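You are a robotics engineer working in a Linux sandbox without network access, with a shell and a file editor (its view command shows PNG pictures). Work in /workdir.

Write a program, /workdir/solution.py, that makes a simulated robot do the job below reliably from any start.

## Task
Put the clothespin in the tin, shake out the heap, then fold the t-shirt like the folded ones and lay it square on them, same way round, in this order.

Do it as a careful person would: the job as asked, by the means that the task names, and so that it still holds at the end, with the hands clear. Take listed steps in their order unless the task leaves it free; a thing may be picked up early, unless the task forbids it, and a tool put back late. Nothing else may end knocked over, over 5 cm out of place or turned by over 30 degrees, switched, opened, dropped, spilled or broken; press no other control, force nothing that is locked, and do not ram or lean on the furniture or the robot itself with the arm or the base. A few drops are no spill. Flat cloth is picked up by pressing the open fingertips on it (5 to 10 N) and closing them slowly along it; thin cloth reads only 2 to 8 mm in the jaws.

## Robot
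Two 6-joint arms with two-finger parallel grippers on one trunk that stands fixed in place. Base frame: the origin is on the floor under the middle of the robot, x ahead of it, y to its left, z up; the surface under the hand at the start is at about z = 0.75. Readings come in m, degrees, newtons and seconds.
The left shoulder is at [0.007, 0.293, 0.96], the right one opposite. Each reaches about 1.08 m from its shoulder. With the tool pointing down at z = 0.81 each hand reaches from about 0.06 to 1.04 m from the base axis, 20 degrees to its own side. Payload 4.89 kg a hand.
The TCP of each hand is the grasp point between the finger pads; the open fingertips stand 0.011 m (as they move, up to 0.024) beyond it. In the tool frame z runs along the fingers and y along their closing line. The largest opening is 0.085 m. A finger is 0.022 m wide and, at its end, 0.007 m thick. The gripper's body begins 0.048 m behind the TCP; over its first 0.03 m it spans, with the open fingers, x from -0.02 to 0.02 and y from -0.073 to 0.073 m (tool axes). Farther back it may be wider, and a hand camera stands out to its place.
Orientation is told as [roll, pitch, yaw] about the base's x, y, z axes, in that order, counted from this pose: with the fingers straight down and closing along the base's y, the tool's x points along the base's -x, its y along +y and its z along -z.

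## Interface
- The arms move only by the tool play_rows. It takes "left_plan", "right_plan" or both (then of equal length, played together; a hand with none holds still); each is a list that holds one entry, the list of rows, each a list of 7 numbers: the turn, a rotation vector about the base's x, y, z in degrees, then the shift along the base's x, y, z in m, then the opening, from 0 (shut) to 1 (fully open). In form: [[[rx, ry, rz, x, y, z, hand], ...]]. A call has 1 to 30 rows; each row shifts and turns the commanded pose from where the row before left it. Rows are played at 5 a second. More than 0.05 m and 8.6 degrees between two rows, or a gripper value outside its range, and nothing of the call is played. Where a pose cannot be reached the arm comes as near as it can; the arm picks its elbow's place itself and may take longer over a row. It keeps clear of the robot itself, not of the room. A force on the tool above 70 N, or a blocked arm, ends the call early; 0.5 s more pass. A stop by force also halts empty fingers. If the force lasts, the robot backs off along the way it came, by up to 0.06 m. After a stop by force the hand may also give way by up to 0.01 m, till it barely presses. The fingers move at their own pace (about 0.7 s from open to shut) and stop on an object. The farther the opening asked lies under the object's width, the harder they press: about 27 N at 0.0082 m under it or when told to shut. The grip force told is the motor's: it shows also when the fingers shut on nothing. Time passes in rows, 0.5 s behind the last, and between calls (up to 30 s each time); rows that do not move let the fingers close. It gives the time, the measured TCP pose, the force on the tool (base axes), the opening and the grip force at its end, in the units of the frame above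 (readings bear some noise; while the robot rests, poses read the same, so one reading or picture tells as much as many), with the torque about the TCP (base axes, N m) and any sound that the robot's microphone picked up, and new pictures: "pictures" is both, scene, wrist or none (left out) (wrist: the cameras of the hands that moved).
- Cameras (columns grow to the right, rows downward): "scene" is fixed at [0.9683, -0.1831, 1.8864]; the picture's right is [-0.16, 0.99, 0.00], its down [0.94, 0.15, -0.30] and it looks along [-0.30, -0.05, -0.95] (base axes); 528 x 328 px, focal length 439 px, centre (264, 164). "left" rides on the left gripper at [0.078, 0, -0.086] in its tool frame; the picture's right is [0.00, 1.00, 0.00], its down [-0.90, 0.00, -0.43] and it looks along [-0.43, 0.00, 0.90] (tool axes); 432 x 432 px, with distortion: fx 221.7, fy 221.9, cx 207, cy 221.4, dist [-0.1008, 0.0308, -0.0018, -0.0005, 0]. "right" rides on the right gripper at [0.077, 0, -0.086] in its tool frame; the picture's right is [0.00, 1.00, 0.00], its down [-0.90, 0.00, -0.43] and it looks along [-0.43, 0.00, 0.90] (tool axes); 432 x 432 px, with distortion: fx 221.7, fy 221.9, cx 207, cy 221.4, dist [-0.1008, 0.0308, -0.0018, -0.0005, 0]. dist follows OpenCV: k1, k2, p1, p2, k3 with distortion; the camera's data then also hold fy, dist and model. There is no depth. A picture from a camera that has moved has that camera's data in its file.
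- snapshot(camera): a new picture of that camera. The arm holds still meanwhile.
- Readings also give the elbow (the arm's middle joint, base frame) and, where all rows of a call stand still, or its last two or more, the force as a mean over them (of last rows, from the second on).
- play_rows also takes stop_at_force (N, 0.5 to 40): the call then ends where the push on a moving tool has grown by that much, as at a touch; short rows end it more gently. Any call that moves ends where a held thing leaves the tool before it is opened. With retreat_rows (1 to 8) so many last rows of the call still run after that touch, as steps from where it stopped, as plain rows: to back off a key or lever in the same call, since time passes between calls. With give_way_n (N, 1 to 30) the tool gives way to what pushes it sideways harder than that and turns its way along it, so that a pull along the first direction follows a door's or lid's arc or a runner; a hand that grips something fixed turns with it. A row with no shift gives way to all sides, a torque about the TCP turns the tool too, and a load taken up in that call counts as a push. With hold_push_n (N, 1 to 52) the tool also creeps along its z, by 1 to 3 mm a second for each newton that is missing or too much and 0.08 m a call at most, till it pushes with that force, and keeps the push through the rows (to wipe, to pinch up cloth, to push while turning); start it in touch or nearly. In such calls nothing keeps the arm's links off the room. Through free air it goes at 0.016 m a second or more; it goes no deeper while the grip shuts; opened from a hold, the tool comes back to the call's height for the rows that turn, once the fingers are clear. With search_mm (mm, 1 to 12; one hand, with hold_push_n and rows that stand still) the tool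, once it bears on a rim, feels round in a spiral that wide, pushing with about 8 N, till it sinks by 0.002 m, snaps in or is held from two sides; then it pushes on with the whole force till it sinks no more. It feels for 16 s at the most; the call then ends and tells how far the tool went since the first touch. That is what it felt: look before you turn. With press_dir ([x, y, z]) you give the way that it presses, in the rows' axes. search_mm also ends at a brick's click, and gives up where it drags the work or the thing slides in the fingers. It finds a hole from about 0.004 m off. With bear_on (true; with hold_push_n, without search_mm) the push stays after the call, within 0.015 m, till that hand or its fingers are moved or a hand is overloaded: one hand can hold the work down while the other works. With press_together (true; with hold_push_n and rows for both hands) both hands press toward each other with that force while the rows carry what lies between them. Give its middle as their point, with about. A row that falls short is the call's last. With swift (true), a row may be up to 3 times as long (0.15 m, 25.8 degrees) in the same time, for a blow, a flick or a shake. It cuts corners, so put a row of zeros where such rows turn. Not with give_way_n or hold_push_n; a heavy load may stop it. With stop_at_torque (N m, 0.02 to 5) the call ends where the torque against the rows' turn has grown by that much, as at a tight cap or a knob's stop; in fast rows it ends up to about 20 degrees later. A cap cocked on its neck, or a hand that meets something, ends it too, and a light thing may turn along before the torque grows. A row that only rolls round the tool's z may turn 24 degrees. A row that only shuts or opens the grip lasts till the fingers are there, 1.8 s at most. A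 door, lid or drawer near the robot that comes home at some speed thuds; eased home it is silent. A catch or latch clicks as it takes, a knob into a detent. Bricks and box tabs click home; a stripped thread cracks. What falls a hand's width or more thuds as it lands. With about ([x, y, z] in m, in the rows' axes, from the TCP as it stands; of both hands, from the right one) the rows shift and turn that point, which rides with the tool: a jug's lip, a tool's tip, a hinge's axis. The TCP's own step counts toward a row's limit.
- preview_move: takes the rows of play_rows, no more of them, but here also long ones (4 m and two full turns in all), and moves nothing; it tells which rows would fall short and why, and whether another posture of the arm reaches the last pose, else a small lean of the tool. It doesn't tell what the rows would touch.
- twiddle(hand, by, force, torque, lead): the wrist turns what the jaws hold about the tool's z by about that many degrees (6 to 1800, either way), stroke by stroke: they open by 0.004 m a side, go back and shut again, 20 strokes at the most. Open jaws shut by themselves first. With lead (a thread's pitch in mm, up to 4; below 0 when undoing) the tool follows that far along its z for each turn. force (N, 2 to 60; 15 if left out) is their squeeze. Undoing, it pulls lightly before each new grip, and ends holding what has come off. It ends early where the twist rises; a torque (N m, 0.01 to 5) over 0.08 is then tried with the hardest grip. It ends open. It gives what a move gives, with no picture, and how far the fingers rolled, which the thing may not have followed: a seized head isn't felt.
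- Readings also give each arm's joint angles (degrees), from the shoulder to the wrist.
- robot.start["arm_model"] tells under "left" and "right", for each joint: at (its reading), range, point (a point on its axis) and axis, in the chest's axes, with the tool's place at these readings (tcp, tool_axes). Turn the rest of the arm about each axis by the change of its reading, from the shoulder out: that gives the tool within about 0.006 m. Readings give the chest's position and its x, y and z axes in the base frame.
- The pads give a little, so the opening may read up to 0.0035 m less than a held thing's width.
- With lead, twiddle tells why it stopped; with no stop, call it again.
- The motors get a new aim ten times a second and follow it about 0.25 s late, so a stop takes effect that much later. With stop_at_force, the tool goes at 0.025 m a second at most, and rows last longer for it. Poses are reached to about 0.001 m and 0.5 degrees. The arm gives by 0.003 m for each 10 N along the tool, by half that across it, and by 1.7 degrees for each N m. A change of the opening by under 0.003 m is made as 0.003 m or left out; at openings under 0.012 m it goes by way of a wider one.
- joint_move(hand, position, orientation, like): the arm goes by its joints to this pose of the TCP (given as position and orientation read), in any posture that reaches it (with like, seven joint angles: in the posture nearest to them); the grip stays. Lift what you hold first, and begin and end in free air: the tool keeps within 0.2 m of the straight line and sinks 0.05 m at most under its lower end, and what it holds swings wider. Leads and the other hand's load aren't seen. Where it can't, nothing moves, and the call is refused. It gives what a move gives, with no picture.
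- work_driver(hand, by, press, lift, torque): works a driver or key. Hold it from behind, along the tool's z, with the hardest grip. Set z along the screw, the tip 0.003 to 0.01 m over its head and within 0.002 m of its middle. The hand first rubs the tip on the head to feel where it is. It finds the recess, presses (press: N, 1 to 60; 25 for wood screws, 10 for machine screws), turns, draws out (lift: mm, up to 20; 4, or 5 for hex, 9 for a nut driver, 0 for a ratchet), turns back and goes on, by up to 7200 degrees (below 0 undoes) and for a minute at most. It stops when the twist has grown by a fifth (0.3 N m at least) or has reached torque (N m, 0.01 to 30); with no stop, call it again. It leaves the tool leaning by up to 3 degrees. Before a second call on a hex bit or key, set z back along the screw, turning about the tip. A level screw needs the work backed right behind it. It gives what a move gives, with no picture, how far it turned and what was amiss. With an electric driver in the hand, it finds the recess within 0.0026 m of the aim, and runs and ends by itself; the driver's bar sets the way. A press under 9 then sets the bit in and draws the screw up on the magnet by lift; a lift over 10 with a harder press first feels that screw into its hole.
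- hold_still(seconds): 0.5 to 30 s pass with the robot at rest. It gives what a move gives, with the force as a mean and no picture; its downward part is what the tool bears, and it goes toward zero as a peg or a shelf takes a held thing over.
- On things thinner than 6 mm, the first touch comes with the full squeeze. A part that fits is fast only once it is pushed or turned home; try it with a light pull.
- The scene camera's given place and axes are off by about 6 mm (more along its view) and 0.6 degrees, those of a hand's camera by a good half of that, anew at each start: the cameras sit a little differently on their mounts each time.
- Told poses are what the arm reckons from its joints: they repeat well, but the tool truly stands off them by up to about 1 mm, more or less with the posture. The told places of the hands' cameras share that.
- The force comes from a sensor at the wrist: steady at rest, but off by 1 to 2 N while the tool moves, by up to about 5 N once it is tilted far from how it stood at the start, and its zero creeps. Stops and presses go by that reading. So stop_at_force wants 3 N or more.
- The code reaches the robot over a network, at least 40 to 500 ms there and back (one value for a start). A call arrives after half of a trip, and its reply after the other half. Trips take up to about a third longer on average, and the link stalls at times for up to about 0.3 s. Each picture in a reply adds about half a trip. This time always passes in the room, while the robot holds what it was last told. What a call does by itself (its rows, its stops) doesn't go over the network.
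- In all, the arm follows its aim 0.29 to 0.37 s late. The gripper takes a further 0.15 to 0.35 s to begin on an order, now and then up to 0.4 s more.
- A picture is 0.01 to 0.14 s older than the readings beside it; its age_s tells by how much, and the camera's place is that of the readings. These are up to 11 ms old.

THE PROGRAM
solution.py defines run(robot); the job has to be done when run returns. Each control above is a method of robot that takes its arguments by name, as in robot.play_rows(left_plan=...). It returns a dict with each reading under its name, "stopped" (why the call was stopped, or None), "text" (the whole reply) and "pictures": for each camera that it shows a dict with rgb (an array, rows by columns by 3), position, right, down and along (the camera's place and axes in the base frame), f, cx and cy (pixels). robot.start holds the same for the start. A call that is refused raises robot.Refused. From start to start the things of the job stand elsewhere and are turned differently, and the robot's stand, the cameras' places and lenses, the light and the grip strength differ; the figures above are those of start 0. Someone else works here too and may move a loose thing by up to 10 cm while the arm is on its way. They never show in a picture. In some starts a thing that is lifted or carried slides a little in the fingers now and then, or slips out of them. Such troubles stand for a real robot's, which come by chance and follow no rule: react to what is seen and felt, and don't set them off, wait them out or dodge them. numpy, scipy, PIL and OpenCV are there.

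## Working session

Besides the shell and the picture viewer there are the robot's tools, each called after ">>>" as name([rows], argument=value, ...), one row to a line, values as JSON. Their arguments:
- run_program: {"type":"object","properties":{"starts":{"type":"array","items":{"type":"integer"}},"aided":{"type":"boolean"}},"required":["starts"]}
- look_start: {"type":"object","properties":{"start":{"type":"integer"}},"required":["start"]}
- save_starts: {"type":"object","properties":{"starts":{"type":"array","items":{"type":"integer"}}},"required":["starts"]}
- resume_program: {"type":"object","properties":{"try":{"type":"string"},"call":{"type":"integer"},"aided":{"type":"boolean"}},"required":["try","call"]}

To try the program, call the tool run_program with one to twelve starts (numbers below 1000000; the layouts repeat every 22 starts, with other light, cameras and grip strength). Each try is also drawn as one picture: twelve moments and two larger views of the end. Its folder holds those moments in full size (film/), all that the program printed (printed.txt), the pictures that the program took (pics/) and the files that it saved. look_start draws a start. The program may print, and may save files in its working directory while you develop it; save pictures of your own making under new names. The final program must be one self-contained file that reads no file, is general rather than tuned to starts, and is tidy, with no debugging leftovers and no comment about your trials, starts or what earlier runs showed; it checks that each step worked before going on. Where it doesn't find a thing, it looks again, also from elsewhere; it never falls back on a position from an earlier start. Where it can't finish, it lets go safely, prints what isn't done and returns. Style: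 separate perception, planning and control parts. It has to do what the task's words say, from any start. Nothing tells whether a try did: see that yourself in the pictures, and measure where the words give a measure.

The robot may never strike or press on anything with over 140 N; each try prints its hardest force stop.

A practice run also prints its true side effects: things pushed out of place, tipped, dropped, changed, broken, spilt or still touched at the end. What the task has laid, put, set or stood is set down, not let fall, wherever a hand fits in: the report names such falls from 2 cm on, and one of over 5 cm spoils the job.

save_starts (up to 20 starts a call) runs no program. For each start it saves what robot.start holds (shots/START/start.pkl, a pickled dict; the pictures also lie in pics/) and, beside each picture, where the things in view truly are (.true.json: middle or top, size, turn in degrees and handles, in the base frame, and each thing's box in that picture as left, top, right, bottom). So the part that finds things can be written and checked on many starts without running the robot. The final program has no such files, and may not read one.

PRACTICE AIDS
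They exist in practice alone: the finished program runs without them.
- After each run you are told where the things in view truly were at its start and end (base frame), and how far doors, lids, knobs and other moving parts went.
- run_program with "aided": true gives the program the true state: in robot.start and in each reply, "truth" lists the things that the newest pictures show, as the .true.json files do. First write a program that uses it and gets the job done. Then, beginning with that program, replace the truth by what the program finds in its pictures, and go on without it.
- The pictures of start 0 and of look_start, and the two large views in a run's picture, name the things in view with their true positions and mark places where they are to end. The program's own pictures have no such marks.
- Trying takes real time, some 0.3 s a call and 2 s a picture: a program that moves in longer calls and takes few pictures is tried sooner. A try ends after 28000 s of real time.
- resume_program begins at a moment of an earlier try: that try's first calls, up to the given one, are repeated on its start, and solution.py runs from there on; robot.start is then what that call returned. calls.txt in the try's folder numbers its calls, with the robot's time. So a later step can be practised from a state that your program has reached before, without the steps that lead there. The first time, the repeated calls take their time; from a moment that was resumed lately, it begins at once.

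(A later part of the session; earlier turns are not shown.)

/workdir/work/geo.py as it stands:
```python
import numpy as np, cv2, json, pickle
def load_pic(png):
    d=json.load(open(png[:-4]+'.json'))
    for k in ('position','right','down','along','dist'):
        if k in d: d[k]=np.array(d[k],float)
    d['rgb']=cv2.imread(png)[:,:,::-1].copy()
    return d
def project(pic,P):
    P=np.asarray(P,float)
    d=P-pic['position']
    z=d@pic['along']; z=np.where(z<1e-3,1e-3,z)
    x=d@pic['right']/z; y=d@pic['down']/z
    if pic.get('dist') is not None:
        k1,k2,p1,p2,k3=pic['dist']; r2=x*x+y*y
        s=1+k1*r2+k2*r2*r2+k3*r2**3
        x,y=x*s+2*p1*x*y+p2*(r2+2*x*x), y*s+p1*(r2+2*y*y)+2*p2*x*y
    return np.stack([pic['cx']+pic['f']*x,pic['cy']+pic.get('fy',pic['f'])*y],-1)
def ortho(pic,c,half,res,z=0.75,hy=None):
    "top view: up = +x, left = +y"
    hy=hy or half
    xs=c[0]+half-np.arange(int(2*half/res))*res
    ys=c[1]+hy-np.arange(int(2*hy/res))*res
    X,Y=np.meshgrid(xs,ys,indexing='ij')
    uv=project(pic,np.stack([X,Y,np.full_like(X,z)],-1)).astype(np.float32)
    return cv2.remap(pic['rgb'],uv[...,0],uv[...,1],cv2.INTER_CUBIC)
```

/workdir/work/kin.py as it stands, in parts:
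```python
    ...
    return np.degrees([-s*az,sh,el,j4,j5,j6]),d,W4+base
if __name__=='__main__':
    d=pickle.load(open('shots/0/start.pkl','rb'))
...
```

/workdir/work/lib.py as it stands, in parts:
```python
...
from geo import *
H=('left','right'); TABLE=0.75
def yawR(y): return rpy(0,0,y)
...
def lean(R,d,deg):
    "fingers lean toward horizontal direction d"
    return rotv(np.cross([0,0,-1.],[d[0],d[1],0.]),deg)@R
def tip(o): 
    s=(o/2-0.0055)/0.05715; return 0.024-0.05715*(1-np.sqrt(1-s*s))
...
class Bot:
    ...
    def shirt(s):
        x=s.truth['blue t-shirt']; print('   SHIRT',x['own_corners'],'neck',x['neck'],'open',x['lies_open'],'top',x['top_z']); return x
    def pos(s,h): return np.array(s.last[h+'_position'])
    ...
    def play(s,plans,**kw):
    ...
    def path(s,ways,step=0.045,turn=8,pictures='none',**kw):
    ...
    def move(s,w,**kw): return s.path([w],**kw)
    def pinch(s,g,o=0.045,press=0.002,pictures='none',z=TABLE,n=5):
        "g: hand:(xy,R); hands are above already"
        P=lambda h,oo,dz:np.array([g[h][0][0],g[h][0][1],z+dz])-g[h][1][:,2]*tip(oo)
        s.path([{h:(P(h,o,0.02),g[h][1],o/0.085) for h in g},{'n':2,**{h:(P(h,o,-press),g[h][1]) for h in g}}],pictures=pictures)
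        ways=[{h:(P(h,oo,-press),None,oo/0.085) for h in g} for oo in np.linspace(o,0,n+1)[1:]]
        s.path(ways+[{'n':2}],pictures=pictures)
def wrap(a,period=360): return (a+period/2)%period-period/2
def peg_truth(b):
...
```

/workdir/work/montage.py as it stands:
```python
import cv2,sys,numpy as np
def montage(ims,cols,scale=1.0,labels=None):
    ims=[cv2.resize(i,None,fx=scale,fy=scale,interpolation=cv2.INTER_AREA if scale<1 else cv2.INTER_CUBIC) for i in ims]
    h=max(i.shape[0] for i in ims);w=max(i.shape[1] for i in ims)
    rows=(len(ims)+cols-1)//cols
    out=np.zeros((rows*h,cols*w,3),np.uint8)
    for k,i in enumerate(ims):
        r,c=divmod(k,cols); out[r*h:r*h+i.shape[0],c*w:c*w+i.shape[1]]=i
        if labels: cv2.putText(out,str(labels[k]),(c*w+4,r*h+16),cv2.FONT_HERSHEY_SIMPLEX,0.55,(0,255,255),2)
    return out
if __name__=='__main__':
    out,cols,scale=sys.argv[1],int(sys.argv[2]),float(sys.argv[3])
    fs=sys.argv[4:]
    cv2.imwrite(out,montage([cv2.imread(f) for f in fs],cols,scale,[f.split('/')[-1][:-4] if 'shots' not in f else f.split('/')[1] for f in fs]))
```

>>> run_program(starts=[21,6,8,19], aided=true)

```text
start 21: the program ran to its end; ended at 44 s after 16 calls; force stops 0; side effects: none; picture: runs/005_start21/film.png
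truly, at the start (base frame, m): clothespin middle [0.554, -0.205, 0.758], turned -13.0 degrees; peg tin top [0.769, -0.456, 0.754], turned -91.0 degrees; blue t-shirt middle [0.518, 0.18, 0.782], its own corners (two of the hem, then the upper outer ends) [[0.533, 0.102, 0.751], [0.516, 0.173, 0.751], [0.61, 0.241, 0.751], [0.449, 0.116, 0.751]], the middle of its top edge [0.531, 0.266, 0.755], 21% lying open; folded t-shirt middle [0.553, -0.428, 0.781], turned -86.0 degrees; sponge middle [0.72, 0.3, 0.766]; folded t-shirt middle [0.555, -0.435, 0.76], turned -89.0 degrees; pencil middle [0.8, 0.21, 0.754], turned -2.0 degrees; tin middle [0.769, -0.456, 0.767], turned -91.0 degrees; paper offcut middle [0.851, 0.283, 0.75], its own corners [[0.831, 0.29, 0.75], [0.847, 0.253, 0.75], [0.85, 0.252, 0.75], [0.87, 0.308, 0.75]], 100% lying open; rose stem middle [0.83, 0.155, 0.752], turned 2.0 degrees; rose stem middle [0.83, 0.12, 0.752], turned 0.0 degrees; wide three-petal cone middle [0.932, -0.454, 0.768], its own corners [[0.897, -0.42, 0.766], [0.904, -0.493, 0.759], [0.923, -0.493, 0.78], [0.957, -0.448, 0.753]], 49% lying open
truly, at the end (base frame, m): clothespin middle [0.615, -0.28, 0.758], turned -52.0 degrees; peg tin top [0.769, -0.456, 0.754], turned -91.0 degrees; blue t-shirt middle [0.501, -0.141, 0.758], its own corners (two of the hem, then the upper outer ends) [[0.687, -0.293, 0.752], [0.673, 0.019, 0.759], [0.431, 0.073, 0.751], [0.421, -0.314, 0.758]], the middle of its top edge [0.528, -0.139, 0.752], 63% lying open; folded t-shirt middle [0.553, -0.428, 0.781], turned -86.0 degrees; folded t-shirt middle [0.555, -0.435, 0.76], turned -89.0 degrees
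-0.3, 0.0, 0.1] 0.0473 
#6 16.2 w4 r 22 [0.4473, 0.0633, 0.9193] [-0.3, -0.3, 81.9] [0.1, -0.2, 0.1] 0.0468 
#7 17.5 w1 l 2 [0.5959, 0.251, 0.8795] [0.2, -0.2, -127.3] [-0.3, -0.1, 0.3] 0.0473 
#7 17.5 w1 r 2 [0.4475, 0.1124, 0.8798] [0.1, 0.3, 81.4] [0.2, 0.1, 0.3] 0.0468 
#8 19.0 w6 l 4 [0.5975, 0.2518, 0.7743] [0.0, 0.4, -127.4] [-1.0, 0.5, 11.6] 0.0451 
#8 19.0 w6 r 4 [0.4492, 0.1136, 0.7756] [-0.8, -0.2, 81.7] [1.6, -1.3, 11.8] 0.0456 
#9 23.6 w45 l 7 [0.5981, 0.2514, 0.7768] [0.6, 0.3, -127.5] [-0.3, 1.1, 22.4] 0.0045 
#9 23.6 w45 r 7 [0.4449, 0.1143, 0.7773] [-0.1, -0.5, 81.6] [-5.6, -0.1, 25.4] 0.0132 
#10 27.4 w40 l 15 [0.5153, 0.0505, 1.1898] [19.4, -0.1, -90.2] [0.0, -0.4, 0.2] 0.0045 
#10 27.4 w40 r 15 [0.5184, -0.2922, 1.1877] [-19.6, 0.4, 90.0] [-0.2, 1.3, 0.7] 0.0048 
   SHIRT [[0.538, -0.283, 0.893], [0.543, 0.006, 0.914], [0.525, 0.049, 1.165], [0.526, -0.29, 1.165]] neck [0.517, -0.127, 1.04] open 0.17 top 1.185
#11 28.9 w10 l 3 [0.5182, 0.0794, 1.2001] [19.8, -0.1, -89.8] [0.3, -2.2, 0.4] 0.0045 
#11 28.9 w10 r 3 [0.5174, -0.3193, 1.1998] [-20.1, 0.2, 90.0] [-0.1, 2.4, 0.0] 0.0048 
tension 0.4 1.7349999999999999
#12 29.8 w8 l 1 [0.5183, 0.0729, 1.1998] [20.3, -0.1, -89.9] [0.3, 0.0, -0.1] 0.0045 
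#12 29.8 w8 r 1 [0.5181, -0.3131, 1.2009] [-20.1, 0.2, 89.9] [0.2, 1.0, -0.3] 0.0048 
   SHIRT [[0.536, -0.279, 0.91], [0.536, 0.019, 0.932], [0.528, 0.072, 1.175], [0.526, -0.311, 1.178]] neck [0.518, -0.133, 1.065] open 0.15 top 1.196
#13 32.3 w21 l 8 [0.518, 0.0723, 1.2009] [19.9, 0.1, -90.0] [0.2, -0.4, -0.1] 0.0045 
#13 32.3 w21 r 8 [0.5181, -0.3119, 1.1998] [-20.0, -0.3, 89.9] [-0.1, 1.6, -0.4] 0.0048 
   SHIRT [[0.538, -0.278, 0.908], [0.536, 0.021, 0.931], [0.527, 0.071, 1.176], [0.526, -0.31, 1.176]] neck [0.518, -0.132, 1.064] open 0.15 top 1.195
#14 37.7 w48 l 22 [0.4182, 0.0724, 0.7794] [0.1, 0.1, -89.9] [0.3, -0.6, -0.2] 0.0045 
#14 37.7 w48 r 22 [0.4182, -0.3126, 0.7813] [-0.4, -0.2, 90.2] [1.8, 0.9, 4.0] 0.0048 
#15 40.5 w19 l 2 [0.4185, 0.0725, 0.7793] [0.0, 0.2, -89.9] [0.3, -0.6, 0.1] 0.0423 
#15 40.5 w19 r 2 [0.4181, -0.3124, 0.7825] [-0.7, -0.3, 90.2] [-0.1, 0.5, -0.2] 0.0428 
#16 43.6 w10 l 12 [0.5672, 0.1801, 1.1998] [-0.1, -0.5, -60.4] [-0.5, -0.5, -0.2] 0.0851 
#16 43.6 w10 r 12 [0.5681, -0.4206, 1.1978] [0.6, -0.1, 60.1] [0.1, -0.2, -1.2] 0.0851 
   SHIRT [[0.687, -0.293, 0.752], [0.673, 0.019, 0.759], [0.431, 0.073, 0.751], [0.421, -0.314, 0.758]] neck [0.528, -0.139, 0.752] open 0.63 top 0.782
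Fri Dec 25 15:34:24 2026

start 6: the program ran to its end; ended at 51 s after 17 calls; force stops 0; side effects: none; picture: runs/005_start6/film.png
truly, at the start (base frame, m): clothespin middle [0.55, -0.242, 0.758], turned 107.0 degrees; peg tin top [0.755, -0.545, 0.754], turned -92.0 degrees; blue t-shirt middle [0.538, 0.208, 0.782], its own corners (two of the hem, then the upper outer ends) [[0.546, 0.13, 0.751], [0.534, 0.201, 0.751], [0.634, 0.263, 0.751], [0.463, 0.15, 0.751]], the middle of its top edge [0.556, 0.293, 0.755], 21% lying open; sponge middle [0.72, 0.25, 0.766]; pencil middle [0.8, 0.16, 0.754], turned -2.0 degrees; folded t-shirt middle [0.557, -0.611, 0.781], turned -83.0 degrees; tin middle [0.755, -0.545, 0.767], turned -92.0 degrees; rose stem middle [0.83, 0.105, 0.752], turned 2.0 degrees; rose stem middle [0.83, 0.07, 0.752], turned 0.0 degrees; folded t-shirt middle [0.559, -0.616, 0.76], turned -86.0 degrees; paper offcut middle [0.851, 0.233, 0.75], its own corners [[0.831, 0.24, 0.75], [0.847, 0.203, 0.75], [0.85, 0.202, 0.75], [0.87, 0.258, 0.75]], 100% lying open
truly, at the end (base frame, m): clothespin middle [0.756, -0.545, 0.762], turned 88.0 degrees; peg tin top [0.755, -0.545, 0.754], turned -92.0 degrees; blue t-shirt middle [0.817, -0.132, 0.759], its own corners (two of the hem, then the upper outer ends) [[0.638, -0.266, 0.752], [0.68, 0.046, 0.752], [0.87, 0.076, 0.755], [0.864, -0.305, 0.76]], the middle of its top edge [0.781, -0.12, 0.756], 57% lying open
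, 0.4] 0.0473 
#7 18.3 w1 r 2 [0.4607, 0.1477, 0.8799] [0.0, 0.0, 77.1] [-0.1, 0.0, -0.2] 0.0468 
#8 19.9 w8 l 4 [0.6213, 0.2741, 0.7737] [0.1, 0.0, -131.9] [-1.1, 0.2, 8.8] 0.0448 
#8 19.9 w8 r 4 [0.4633, 0.1462, 0.7743] [-0.6, -0.3, 77.0] [1.4, -1.3, 9.9] 0.0451 
#9 29.0 w90 l 7 [0.623, 0.2744, 0.7759] [0.2, 0.4, -131.6] [0.6, 1.1, 18.4] 0.0048 
#9 29.0 w90 r 7 [0.4629, 0.1477, 0.7774] [-0.8, -0.6, 77.2] [5.0, -0.2, 19.7] 0.0059 
#10 33.0 w35 l 15 [0.5356, 0.0773, 1.1912] [19.7, -0.3, -90.3] [0.3, -1.2, -0.1] 0.0048 
#10 33.0 w35 r 15 [0.5342, -0.2633, 1.1887] [-19.2, 0.3, 89.7] [0.1, 0.2, -1.1] 0.0048 
   SHIRT [[0.553, -0.259, 0.896], [0.559, 0.03, 0.915], [0.545, 0.077, 1.168], [0.541, -0.26, 1.166]] neck [0.531, -0.098, 1.041] open 0.17 top 1.187
#11 34.6 w12 l 3 [0.5383, 0.1083, 1.2] [20.3, 0.1, -89.9] [0.4, -2.2, -0.1] 0.0048 
#11 34.6 w12 r 3 [0.5387, -0.2911, 1.2] [-20.3, 0.0, 90.2] [0.1, 1.7, -0.8] 0.0048 
tension 0.4 1.31
#12 36.0 w12 l 3 [0.5379, 0.1257, 1.1992] [19.7, -0.2, -90.2] [0.5, -9.0, 0.1] 0.0048 
#12 36.0 w12 r 3 [0.5378, -0.3107, 1.2004] [-19.7, 0.1, 90.0] [0.1, 8.1, -0.9] 0.0048 
tension 0.44 7.4399999999999995
#13 37.0 w10 l 1 [0.538, 0.1215, 1.2003] [19.7, 0.0, -90.0] [0.1, -5.3, -0.5] 0.0048 
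#13 37.0 w10 r 1 [0.5379, -0.3056, 1.1998] [-20.2, 0.0, 90.1] [-0.1, 4.6, -0.8] 0.0048 
   SHIRT [[0.575, -0.244, 0.932], [0.562, 0.037, 0.958], [0.548, 0.121, 1.177], [0.546, -0.303, 1.178]] neck [0.544, -0.108, 1.085] open 0.16 top 1.195
#14 39.8 w24 l 8 [0.538, 0.1211, 1.2] [20.2, -0.1, -89.8] [0.0, -5.7, -0.7] 0.0048 
#14 39.8 w24 r 8 [0.5375, -0.3044, 1.2001] [-20.2, 0.0, 90.1] [0.3, 4.8, -1.2] 0.0048 
   SHIRT [[0.573, -0.245, 0.932], [0.559, 0.037, 0.958], [0.548, 0.121, 1.177], [0.545, -0.302, 1.178]] neck [0.544, -0.108, 1.084] open 0.16 top 1.195
#15 44.5 w38 l 18 [0.8575, 0.1196, 0.7863] [29.9, 0.3, -90.2] [0.4, -4.9, 0.0] 0.0045 
#15 44.5 w38 r 18 [0.8583, -0.3039, 0.7862] [-29.7, -0.2, 90.0] [0.0, 4.2, -1.0] 0.0048 
#16 47.0 w18 l 2 [0.8573, 0.1195, 0.7861] [30.0, 0.3, -90.2] [0.2, -1.4, -0.2] 0.0423 
#16 47.0 w18 r 2 [0.8581, -0.3046, 0.7862] [-29.7, -0.2, 90.0] [0.3, -0.4, -1.0] 0.0428 
#17 50.4 w9 l 13 [0.5892, 0.2095, 1.1999] [0.4, -0.1, -59.7] [0.2, -0.1, 0.1] 0.0851 
#17 50.4 w9 r 13 [0.5885, -0.3923, 1.1996] [-0.2, 0.0, 59.9] [0.6, -0.1, -0.4] 0.0851 
   SHIRT [[0.638, -0.266, 0.752], [0.68, 0.046, 0.752], [0.87, 0.076, 0.755], [0.864, -0.305, 0.76]] neck [0.781, -0.12, 0.756] open 0.57 top 0.79
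Fri Dec 25 15:35:12 2026

start 8: the program ran to its end; ended at 47 s after 17 calls; force stops 0; side effects: none; picture: runs/005_start8/film.png
truly, at the start (base frame, m): clothespin middle [0.524, -0.11, 0.758], turned 43.0 degrees; peg tin top [0.754, -0.453, 0.754], turned -90.0 degrees; blue t-shirt middle [0.508, 0.245, 0.782], its own corners (two of the hem, then the upper outer ends) [[0.511, 0.166, 0.751], [0.504, 0.238, 0.751], [0.607, 0.293, 0.751], [0.43, 0.191, 0.751]], the middle of its top edge [0.532, 0.328, 0.755], 21% lying open; sponge middle [0.72, 0.35, 0.766]; tin middle [0.754, -0.453, 0.767], turned -90.0 degrees; pencil middle [0.8, 0.26, 0.754], turned -2.0 degrees; folded t-shirt middle [0.552, -0.513, 0.781], turned -83.0 degrees; rose stem middle [0.83, 0.17, 0.752], turned 0.0 degrees; rose stem middle [0.83, 0.205, 0.752], turned 2.0 degrees; folded t-shirt middle [0.554, -0.517, 0.76], turned -85.0 degrees; wide three-petal cone middle [0.932, -0.404, 0.768], its own corners [[0.897, -0.37, 0.766], [0.904, -0.443, 0.759], [0.923, -0.443, 0.78], [0.958, -0.398, 0.753]], 49% lying open; paper offcut middle [0.851, 0.333, 0.75], its own corners [[0.831, 0.34, 0.75], [0.847, 0.303, 0.75], [0.85, 0.302, 0.75], [0.87, 0.358, 0.75]], 100% lying open
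truly, at the end (base frame, m): clothespin middle [0.754, -0.453, 0.762], turned 90.0 degrees; peg tin top [0.754, -0.453, 0.754], turned -90.0 degrees; blue t-shirt middle [0.78, -0.091, 0.758], its own corners (two of the hem, then the upper outer ends) [[0.602, -0.233, 0.752], [0.62, 0.079, 0.758], [0.843, 0.117, 0.756], [0.827, -0.267, 0.758]], the middle of its top edge [0.747, -0.077, 0.756], 61% lying open; folded t-shirt middle [0.552, -0.513, 0.781], turned -83.0 degrees
] [-0.2, 0.5, 0.7] 0.0473 
#7 16.9 w1 r 2 [0.4278, 0.187, 0.8799] [-0.2, 0.0, 73.7] [0.1, 0.1, 0.2] 0.0468 
#8 18.4 w8 l 4 [0.5958, 0.3057, 0.7741] [0.4, 0.0, -135.5] [-1.8, -0.4, 13.6] 0.0451 
#8 18.4 w8 r 4 [0.4301, 0.1883, 0.7753] [-0.5, -0.5, 73.7] [1.6, -2.6, 12.0] 0.0456 
#9 27.0 w86 l 7 [0.5963, 0.3055, 0.7763] [0.8, 0.4, -135.1] [-0.1, 0.8, 22.9] 0.0088 
#9 27.0 w86 r 7 [0.4252, 0.1906, 0.778] [-0.4, -0.6, 73.9] [-4.8, 0.9, 25.8] 0.0053 
#10 31.0 w38 l 15 [0.507, 0.1146, 1.1899] [19.5, -0.2, -90.2] [-1.2, -0.5, 0.1] 0.0048 
#10 31.0 w38 r 15 [0.5089, -0.2271, 1.188] [-19.4, 0.2, 89.6] [0.2, 0.8, -0.3] 0.0053 
   SHIRT [[0.513, -0.222, 0.892], [0.53, 0.064, 0.91], [0.516, 0.113, 1.166], [0.516, -0.224, 1.164]] neck [0.51, -0.06, 1.039] open 0.16 top 1.185
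#11 32.4 w10 l 3 [0.508, 0.1448, 1.1993] [20.0, 0.1, -90.3] [-0.2, -1.2, -0.3] 0.0048 
#11 32.4 w10 r 3 [0.5087, -0.2543, 1.1995] [-20.0, 0.1, 90.2] [-0.1, 2.1, 0.2] 0.0053 
tension 0.4 1.145
#12 33.6 w11 l 3 [0.5075, 0.1636, 1.2009] [20.0, -0.3, -90.0] [-0.9, -7.3, 0.1] 0.0048 
#12 33.6 w11 r 3 [0.5074, -0.2738, 1.2004] [-20.0, -0.2, 90.4] [-0.1, 8.1, -0.2] 0.0053 
tension 0.44 7.01
#13 34.5 w8 l 1 [0.5085, 0.1582, 1.2003] [20.0, -0.1, -90.0] [-1.2, -3.8, -0.1] 0.0048 
#13 34.5 w8 r 1 [0.5082, -0.2684, 1.2003] [-20.2, 0.0, 89.5] [0.4, 5.1, 0.2] 0.0053 
   SHIRT [[0.54, -0.21, 0.928], [0.522, 0.077, 0.946], [0.518, 0.157, 1.177], [0.516, -0.265, 1.177]] neck [0.514, -0.07, 1.084] open 0.15 top 1.195
#14 36.9 w21 l 8 [0.5076, 0.1575, 1.1998] [20.0, -0.1, -90.0] [-0.6, -4.8, -0.7] 0.0048 
#14 36.9 w21 r 8 [0.5075, -0.2681, 1.1992] [-19.8, 0.0, 90.1] [0.2, 4.8, -0.5] 0.0053 
   SHIRT [[0.535, -0.214, 0.925], [0.532, 0.067, 0.932], [0.517, 0.156, 1.176], [0.515, -0.265, 1.176]] neck [0.513, -0.071, 1.081] open 0.15 top 1.195
#15 41.3 w37 l 18 [0.8273, 0.1576, 0.786] [30.0, 0.4, -90.0] [-1.6, -4.0, 0.1] 0.0048 
#15 41.3 w37 r 18 [0.828, -0.2664, 0.7868] [-30.0, 0.2, 90.3] [-0.3, 4.7, 0.6] 0.0053 
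#16 43.8 w16 l 2 [0.8274, 0.1582, 0.7856] [29.9, 0.2, -90.0] [-1.0, 0.0, 0.5] 0.0428 
#16 43.8 w16 r 2 [0.8281, -0.2664, 0.7864] [-30.0, 0.2, 90.3] [0.5, 0.8, 0.9] 0.042 
#17 47.0 w9 l 13 [0.5592, 0.2455, 1.1987] [0.4, 0.1, -59.7] [0.7, 0.4, -0.6] 0.0853 
#17 47.0 w9 r 13 [0.5583, -0.3563, 1.1991] [-0.3, 0.1, 59.4] [0.1, 0.0, 0.0] 0.0853 
   SHIRT [[0.602, -0.233, 0.752], [0.62, 0.079, 0.758], [0.843, 0.117, 0.756], [0.827, -0.267, 0.758]] neck [0.747, -0.077, 0.756] open 0.61 top 0.79
Fri Dec 25 15:35:03 2026

start 19: the program ran to its end; ended at 50 s after 17 calls; force stops 0; side effects: none; picture: runs/005_start19/film.png
truly, at the start (base frame, m): clothespin middle [0.52, -0.049, 0.758], turned -2.0 degrees; peg tin top [0.757, -0.349, 0.754], turned -95.0 degrees; blue t-shirt middle [0.52, 0.316, 0.782], its own corners (two of the hem, then the upper outer ends) [[0.542, 0.239, 0.751], [0.518, 0.308, 0.751], [0.606, 0.386, 0.751], [0.457, 0.245, 0.751]], the middle of its top edge [0.524, 0.403, 0.755], 21% lying open; folded t-shirt middle [0.546, -0.368, 0.781], turned -92.0 degrees; sponge middle [0.72, 0.45, 0.766]; tin middle [0.757, -0.349, 0.767], turned -95.0 degrees; folded t-shirt middle [0.545, -0.379, 0.76], turned -94.0 degrees; pencil middle [0.8, 0.36, 0.754], turned -2.0 degrees; rose stem middle [0.83, 0.27, 0.752], turned 0.0 degrees; rose stem middle [0.83, 0.305, 0.752], turned 2.0 degrees
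truly, at the end (base frame, m): clothespin middle [0.757, -0.349, 0.762], turned 85.0 degrees; peg tin top [0.757, -0.349, 0.754], turned -95.0 degrees; blue t-shirt middle [0.488, -0.032, 0.757], its own corners (two of the hem, then the upper outer ends) [[0.693, -0.156, 0.752], [0.634, 0.154, 0.759], [0.393, 0.173, 0.751], [0.422, -0.201, 0.757]], the middle of its top edge [0.511, -0.027, 0.752], 61% lying open; folded t-shirt middle [0.546, -0.368, 0.781], turned -92.0 degrees; folded t-shirt middle [0.545, -0.379, 0.76], turned -94.0 degrees
0473 
#7 16.9 w2 r 2 [0.4554, 0.2411, 0.8808] [0.0, 0.1, 87.4] [-0.5, 0.0, 0.2] 0.0468 
#8 19.1 w13 l 4 [0.5915, 0.3954, 0.774] [0.1, 0.1, -122.0] [-0.8, 0.5, 11.7] 0.0447 
#8 19.1 w13 r 4 [0.4581, 0.2419, 0.7745] [-0.7, -0.4, 87.3] [1.5, 0.0, 10.8] 0.0451 
#9 27.7 w87 l 7 [0.5935, 0.395, 0.7762] [0.4, 0.5, -122.0] [1.1, -1.0, 22.1] 0.0076 
#9 27.7 w87 r 7 [0.4574, 0.2427, 0.7777] [-0.8, -0.4, 87.2] [3.9, 0.3, 20.1] 0.0048 
#10 31.9 w38 l 15 [0.5182, 0.1862, 1.1901] [19.4, -0.3, -90.3] [0.2, 0.6, -0.7] 0.0044 
#10 31.9 w38 r 15 [0.5156, -0.1556, 1.1886] [-19.1, 0.3, 90.2] [-0.7, -0.3, -1.0] 0.0048 
   SHIRT [[0.536, -0.153, 0.897], [0.547, 0.138, 0.913], [0.528, 0.185, 1.166], [0.523, -0.152, 1.164]] neck [0.522, 0.01, 1.041] open 0.16 top 1.186
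#11 33.6 w14 l 3 [0.5198, 0.2156, 1.2003] [19.9, -0.3, -89.9] [0.0, -0.9, -0.7] 0.0044 
#11 33.6 w14 r 3 [0.5206, -0.1839, 1.2002] [-19.9, -0.1, 89.9] [0.1, 1.3, -0.5] 0.0048 
tension 0.4 0.39999999999999997
#12 35.0 w12 l 3 [0.5197, 0.2342, 1.2003] [20.4, -0.2, -90.1] [0.7, -7.0, -0.9] 0.0044 
#12 35.0 w12 r 3 [0.5195, -0.2023, 1.1995] [-20.2, 0.0, 90.1] [0.2, 8.2, -0.8] 0.0048 
tension 0.44 6.535
#13 35.9 w10 l 1 [0.5205, 0.2301, 1.2003] [19.9, 0.1, -89.8] [0.6, -4.3, -0.6] 0.0044 
#13 35.9 w10 r 1 [0.5203, -0.1976, 1.1999] [-20.2, 0.1, 90.1] [-0.3, 4.5, -0.6] 0.0048 
   SHIRT [[0.547, -0.137, 0.928], [0.54, 0.151, 0.951], [0.53, 0.229, 1.177], [0.529, -0.194, 1.175]] neck [0.526, 0.0, 1.086] open 0.15 top 1.196
#14 38.6 w24 l 8 [0.5198, 0.228, 1.1993] [20.0, 0.2, -89.8] [-0.1, -3.6, -0.9] 0.0044 
#14 38.6 w24 r 8 [0.52, -0.1966, 1.1994] [-19.6, -0.1, 89.7] [-0.6, 4.2, -0.8] 0.0048 
   SHIRT [[0.545, -0.137, 0.926], [0.539, 0.153, 0.95], [0.53, 0.227, 1.175], [0.528, -0.193, 1.175]] neck [0.525, -0.001, 1.084] open 0.15 top 1.196
#15 44.1 w46 l 22 [0.4207, 0.2293, 0.781] [0.3, 0.1, -89.9] [0.5, -4.5, 0.2] 0.0044 
#15 44.1 w46 r 22 [0.4211, -0.1962, 0.7816] [-0.4, -0.3, 90.3] [1.1, 4.5, 3.1] 0.0044 
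#16 46.7 w20 l 2 [0.4209, 0.2295, 0.7812] [0.3, -0.2, -89.9] [-0.1, -0.2, 0.3] 0.0424 
#16 46.7 w20 r 2 [0.4213, -0.1966, 0.7814] [-0.6, -0.5, 90.3] [-0.4, 0.7, 0.1] 0.0424 
#17 50.0 w8 l 12 [0.5706, 0.3162, 1.1985] [-0.3, 0.1, -60.5] [-0.1, -0.3, 0.0] 0.0853 
#17 50.0 w8 r 12 [0.5691, -0.2848, 1.1992] [0.5, 0.3, 59.9] [-0.1, 0.5, -0.1] 0.0853 
   SHIRT [[0.693, -0.156, 0.752], [0.634, 0.154, 0.759], [0.393, 0.173, 0.751], [0.422, -0.201, 0.757]] neck [0.511, -0.027, 0.752] open 0.61 top 0.784
Fri Dec 25 15:35:27 2026
```

```bash
cd /workdir; head -14 runs/005_start21/printed.txt; head -1 runs/005_start*/printed.txt; ls runs/005_start6/pics | tr '\n' ' '; python3 work/montage.py work/m.png 4 0.9 $(ls runs/005_start6/pics/*.png | tail -20)
```

```text
Fri Dec 25 15:30:39 2026
   SHIRT [[0.533, 0.102, 0.751], [0.516, 0.173, 0.751], [0.61, 0.241, 0.751], [0.449, 0.116, 0.751]] neck [0.531, 0.266, 0.755] open 0.21 top 0.861
#1 2.5 w2 r 9 [0.5533, -0.2047, 0.7774] [0.0, 0.2, -12.9] [-0.1, 0.0, 0.7] 0.0423 
#2 4.5 w2 r 3 [0.5533, -0.2051, 0.7772] [0.0, 0.1, -12.9] [-0.2, 0.2, -0.3] 0.0 
#3 8.0 w5 r 14 [0.77, -0.4562, 0.7831] [0.0, 0.1, -91.3] [-0.2, -0.2, 0.3] 0.0 
#4 9.8 w1 r 2 [0.7698, -0.4561, 0.7828] [0.0, 0.1, -91.2] [-0.2, 0.3, 0.4] 0.03 
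#5 11.1 w1 r 3 [0.7685, -0.4561, 0.8799] [0.1, 0.0, -91.2] [-0.6, 0.0, -1.1] 0.03 
#6 16.2 w4 l 22 [0.597, 0.2521, 0.9208] [-0.1, 0.2, -127.4] [-0.3, 0.0, 0.1] 0.0473 
#6 16.2 w4 r 22 [0.4473, 0.0633, 0.9193] [-0.3, -0.3, 81.9] [0.1, -0.2, 0.1] 0.0468 
#7 17.5 w1 l 2 [0.5959, 0.251, 0.8795] [0.2, -0.2, -127.3] [-0.3, -0.1, 0.3] 0.0473 
#7 17.5 w1 r 2 [0.4475, 0.1124, 0.8798] [0.1, 0.3, 81.4] [0.2, 0.1, 0.3] 0.0468 
#8 19.0 w6 l 4 [0.5975, 0.2518, 0.7743] [0.0, 0.4, -127.4] [-1.0, 0.5, 11.6] 0.0451 
#8 19.0 w6 r 4 [0.4492, 0.1136, 0.7756] [-0.8, -0.2, 81.7] [1.6, -1.3, 11.8] 0.0456 
#9 23.6 w45 l 7 [0.5981, 0.2514, 0.7768] [0.6, 0.3, -127.5] [-0.3, 1.1, 22.4] 0.0045 
==> runs/005_start19/printed.txt <==
Fri Dec 25 15:30:39 2026

==> runs/005_start21/printed.txt <==
Fri Dec 25 15:30:39 2026

==> runs/005_start6/printed.txt <==
Fri Dec 25 15:30:39 2026

==> runs/005_start8/printed.txt <==
Fri Dec 25 15:30:39 2026
000_left.json 000_left.png 000_right.json 000_right.png 000_scene.json 000_scene.png 004_right.json 004_right.png 008_left.json 008_left.png 008_right.json 008_right.png 011_left.json 011_left.png 011_right.json 011_right.png 012_left.json 012_left.png 012_right.json 012_right.png 014_left.json 014_left.png 014_right.json 014_right.png 014_scene.json 014_scene.png 017_left.json 017_left.png 017_right.json 017_right.png 017_scene.json 017_scene.png 018_left.json 018_left.png 018_right.json 018_right.png 018_scene.json 018_scene.png 019_left.json 019_left.png 019_right.json 019_right.png 019_scene.json 019_scene.png 021_left.json 021_left.png 021_right.json 021_right.png 021_scene.json 021_scene.png 
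```

View /workdir/work/m.png

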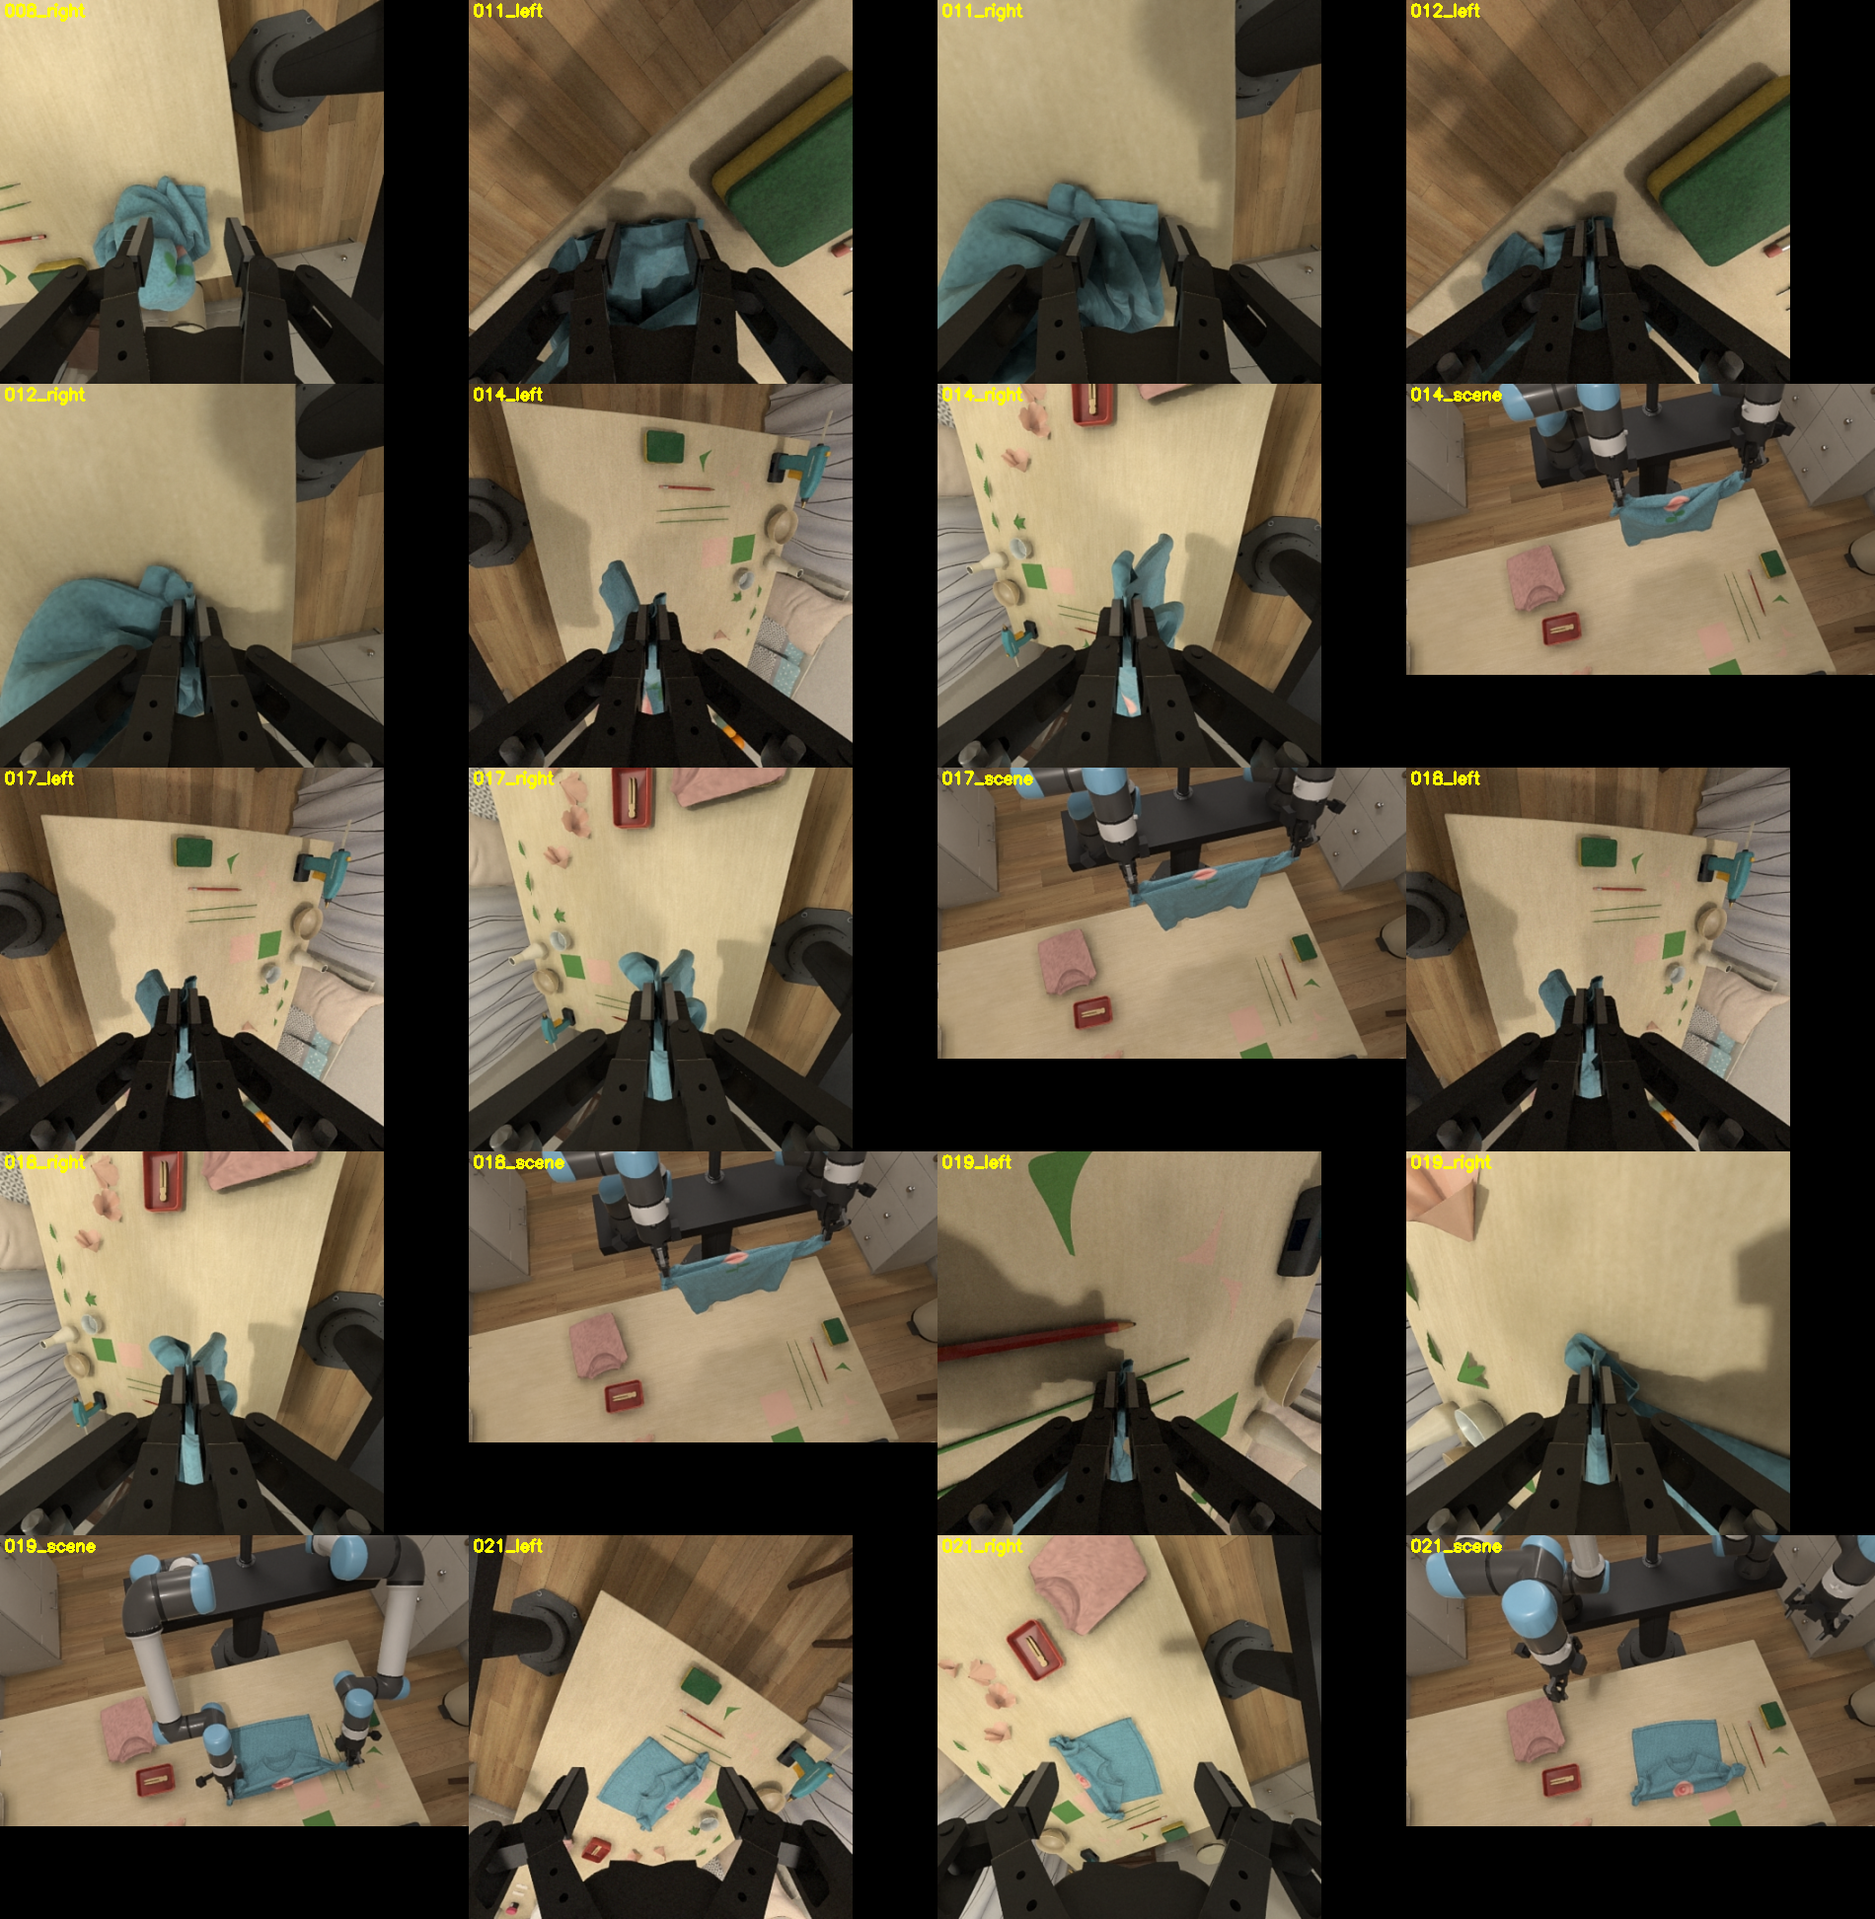

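```bash
cd /workdir; cat > work/top.py <<'E'
"top.py out cx cy half res png..."
import sys; sys.path.insert(0,'/workdir/work')
from geo import *; from montage import montage
def blue_centre(p):
    im=ortho(p,[0.65,0],0.5,0.005,0.755,0.9).astype(float)
    m=((im[...,2]>im[...,0]*1.25)&(im[...,1]>im[...,0]*1.2)&(im[...,2]<im[...,1]*1.18)&(im[...,2]>50)).astype(np.uint8)
    n,l,st,c=cv2.connectedComponentsWithStats(m)
    if n<2: return [0.65,0]
    k=1+np.argmax(st[1:,4]); x,y,w,h=st[k,:4]
    return [1.15-(y+h/2)*0.005,0.9-(x+w/2)*0.005]
if __name__=='__main__':
    cols=int(sys.argv[1]); half=float(sys.argv[2]); res=float(sys.argv[3])
    ims=[];lab=[]
    for f in sys.argv[4:]:
        p=load_pic(f); c=np.round(blue_centre(p),2)
        im=ortho(p,c,half,res,0.755)[:,:,::-1].copy()
        for k in np.arange(-1,1.5,0.1):
            r=int((c[0]+half-k)/res); q=int((c[1]+half-k)/res)
            if 0<r<len(im): cv2.line(im,(0,r),(8,r),(0,0,255)); cv2.putText(im,'%.1f'%k,(8,r+4),0,0.35,(0,0,255))
            if 0<q<len(im): cv2.line(im,(q,len(im)-8),(q,len(im)),(0,0,255)); cv2.putText(im,'%.1f'%k,(q-10,len(im)-10),0,0.35,(0,0,255))
        ims.append(im); lab.append(f.split('/')[-3][4:]+' '+f.split('/')[-1][:-4])
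    cv2.imwrite('/workdir/work/o.png',montage(ims,cols,1,lab))
E
python3 work/top.py 4 0.28 0.0015 $(for s in 21 6 8 19; do ls runs/005_start$s/pics/*left.png | tail -1; done)
```

```text
(no output)
```

View /workdir/work/o.png

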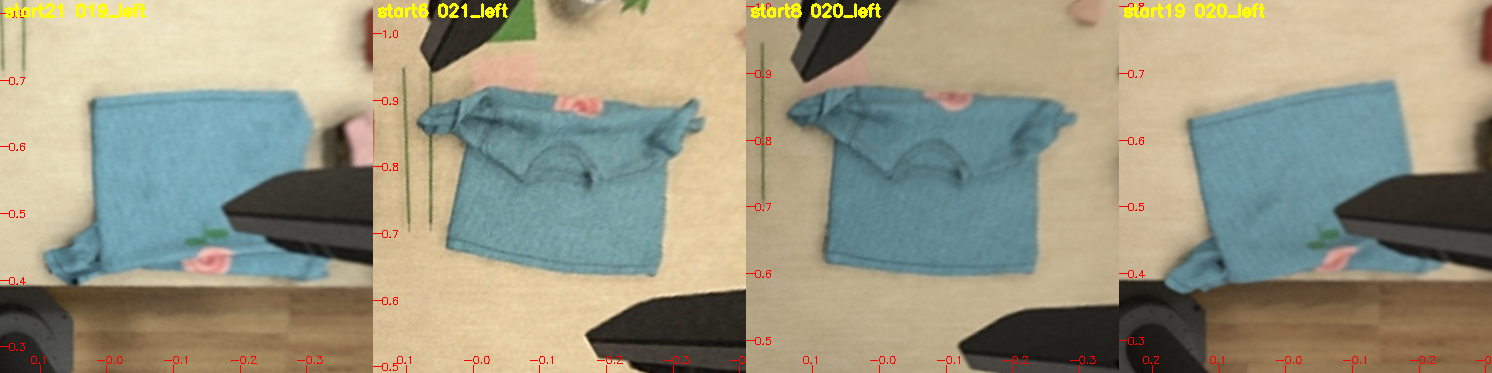

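```bash
cd /workdir; python3 - <<'E'
s=open('work/lib.py').read()
s=s.replace("H=('left','right')","import builtins\ndef print(*a):\n    with open('log.txt','a') as f: builtins.print(*a,file=f)\nH=('left','right')")
s=s[:s.index("    def pinch(")]+'''    def pinch(s,g,o=0.045,press=0.0,pictures='none',z=TABLE,n=6,push=None):
        "g: hand:(xy,R); hands are above already"
        P=lambda h,oo,dz:np.array([g[h][0][0],g[h][0][1],z+dz])-g[h][1][:,2]*tip(oo)
        s.path([{h:(P(h,o,0.02),g[h][1],o/0.085) for h in g},{'n':2,**{h:(P(h,o,-press),g[h][1]) for h in g}}],pictures=pictures)
        if push:
            s.play({h:[[0,0,0,0,0,0,oo/0.085] for oo in np.linspace(o,0,n+1)] for h in g},hold_push_n=push,pictures=pictures)
            return
        ways=[{h:(P(h,oo,-press+0.0006*(k+1)),None,oo/0.085) for h in g} for k,oo in enumerate(np.linspace(o,0,n+1)[1:])]
        s.path(ways,pictures=pictures)
'''+s[s.index("def wrap("):]
s+='''
def unit(v): v=np.asarray(v,float); return v/np.linalg.norm(v)
def cam_to(d):
    "tool down, camera side toward horizontal direction d"
    return yawR(np.degrees(np.arctan2(d[1],d[0]))-180)
'''
open('work/lib.py','w').write(s)
E
cat > solution.py <<'E'
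import sys; sys.path.insert(0,'/workdir/work')
from lib import *
def run(robot):
    b=Bot(robot); print(time.ctime())
    L=np.array([0.62,0.079,0]); R=np.array([0.602,-0.233,0]); u=unit(L-R); v=np.array([u[1],-u[0],0])
    gl=L-0.012*u+0.02*v; gr=R+0.012*u+0.02*v
    b.move({'left':(gl+[0,0,0.85],cam_to(u),0.55),'right':(gr+[0,0,0.85],cam_to(-u),0.55)},pictures='wrist',step=0.1,turn=16)
    b.pinch({'left':(gl,cam_to(u)),'right':(gr,cam_to(-u))},pictures='wrist')
    w=np.linalg.norm(gl-gr); y=-0.1
    def hold(x,z,t=0): return {'left':([x,y+w/2,z],lean(yawR(-90),[1,0],t)),'right':([x,y-w/2,z],lean(yawR(90),[1,0],t))}
    b.path([hold(0.66,0.95,10),hold(0.75,1.22,30)],pictures='both'); b.shirt()
    b.path([hold(0.75,1.12,30),{'n':1},hold(0.75,1.22,30),{'n':1}]*2+[{'n':3}],step=0.14,pictures='both'); b.shirt()
    b.path([hold(0.82,1.17,35),hold(0.78,1.08,30),hold(0.62,0.9,10),hold(0.5,0.81,0),hold(0.42,0.783,0)],pictures='both')
    b.path([{h:(b.pos(h)+[0,0,0.003],None,0.5) for h in H}|{'n':3},{h:(b.pos(h)+[0,0,0.1],) for h in H}])
    b.move({'left':([0.6,y+0.08,1.15],lean(yawR(0),[1,0],-20),1),'right':([0.5,y-0.45,1.1],yawR(0),1)},pictures='both',step=0.1,turn=16); b.shirt()
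    print(time.ctime())
E
```

```text
(no output)
```

>>> resume_program(try="runs/005_start8", call=17, aided=true)

```text
start 8: the program ran to its end; ended at 75 s after 8 calls; force stops 0; side effects: none; picture: runs/006_start8/film.png
truly, at the start (base frame, m): clothespin middle [0.524, -0.11, 0.758], turned 43.0 degrees; peg tin top [0.754, -0.453, 0.754], turned -90.0 degrees; blue t-shirt middle [0.508, 0.245, 0.782], its own corners (two of the hem, then the upper outer ends) [[0.511, 0.166, 0.751], [0.504, 0.238, 0.751], [0.607, 0.293, 0.751], [0.43, 0.191, 0.751]], the middle of its top edge [0.532, 0.328, 0.755], 21% lying open; sponge middle [0.72, 0.35, 0.766]; tin middle [0.754, -0.453, 0.767], turned -90.0 degrees; pencil middle [0.8, 0.26, 0.754], turned -2.0 degrees; folded t-shirt middle [0.552, -0.513, 0.781], turned -83.0 degrees; rose stem middle [0.83, 0.17, 0.752], turned 0.0 degrees; rose stem middle [0.83, 0.205, 0.752], turned 2.0 degrees; folded t-shirt middle [0.554, -0.517, 0.76], turned -85.0 degrees; wide three-petal cone middle [0.932, -0.404, 0.768], its own corners [[0.897, -0.37, 0.766], [0.904, -0.443, 0.759], [0.923, -0.443, 0.78], [0.958, -0.398, 0.753]], 49% lying open; paper offcut middle [0.851, 0.333, 0.75], its own corners [[0.831, 0.34, 0.75], [0.847, 0.303, 0.75], [0.85, 0.302, 0.75], [0.87, 0.358, 0.75]], 100% lying open
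truly, at the end (base frame, m): clothespin middle [0.754, -0.453, 0.762], turned 90.0 degrees; peg tin top [0.754, -0.453, 0.754], turned -90.0 degrees; blue t-shirt middle [0.61, -0.103, 0.756], its own corners (two of the hem, then the upper outer ends) [[0.409, -0.257, 0.752], [0.394, 0.054, 0.756], [0.702, 0.116, 0.752], [0.71, -0.306, 0.754]], the middle of its top edge [0.797, -0.096, 0.753], 89% lying open; folded t-shirt middle [0.552, -0.513, 0.781], turned -83.0 degrees; folded t-shirt middle [0.554, -0.517, 0.76], turned -85.0 degrees; tin middle [0.754, -0.453, 0.767], turned -90.0 degrees
```

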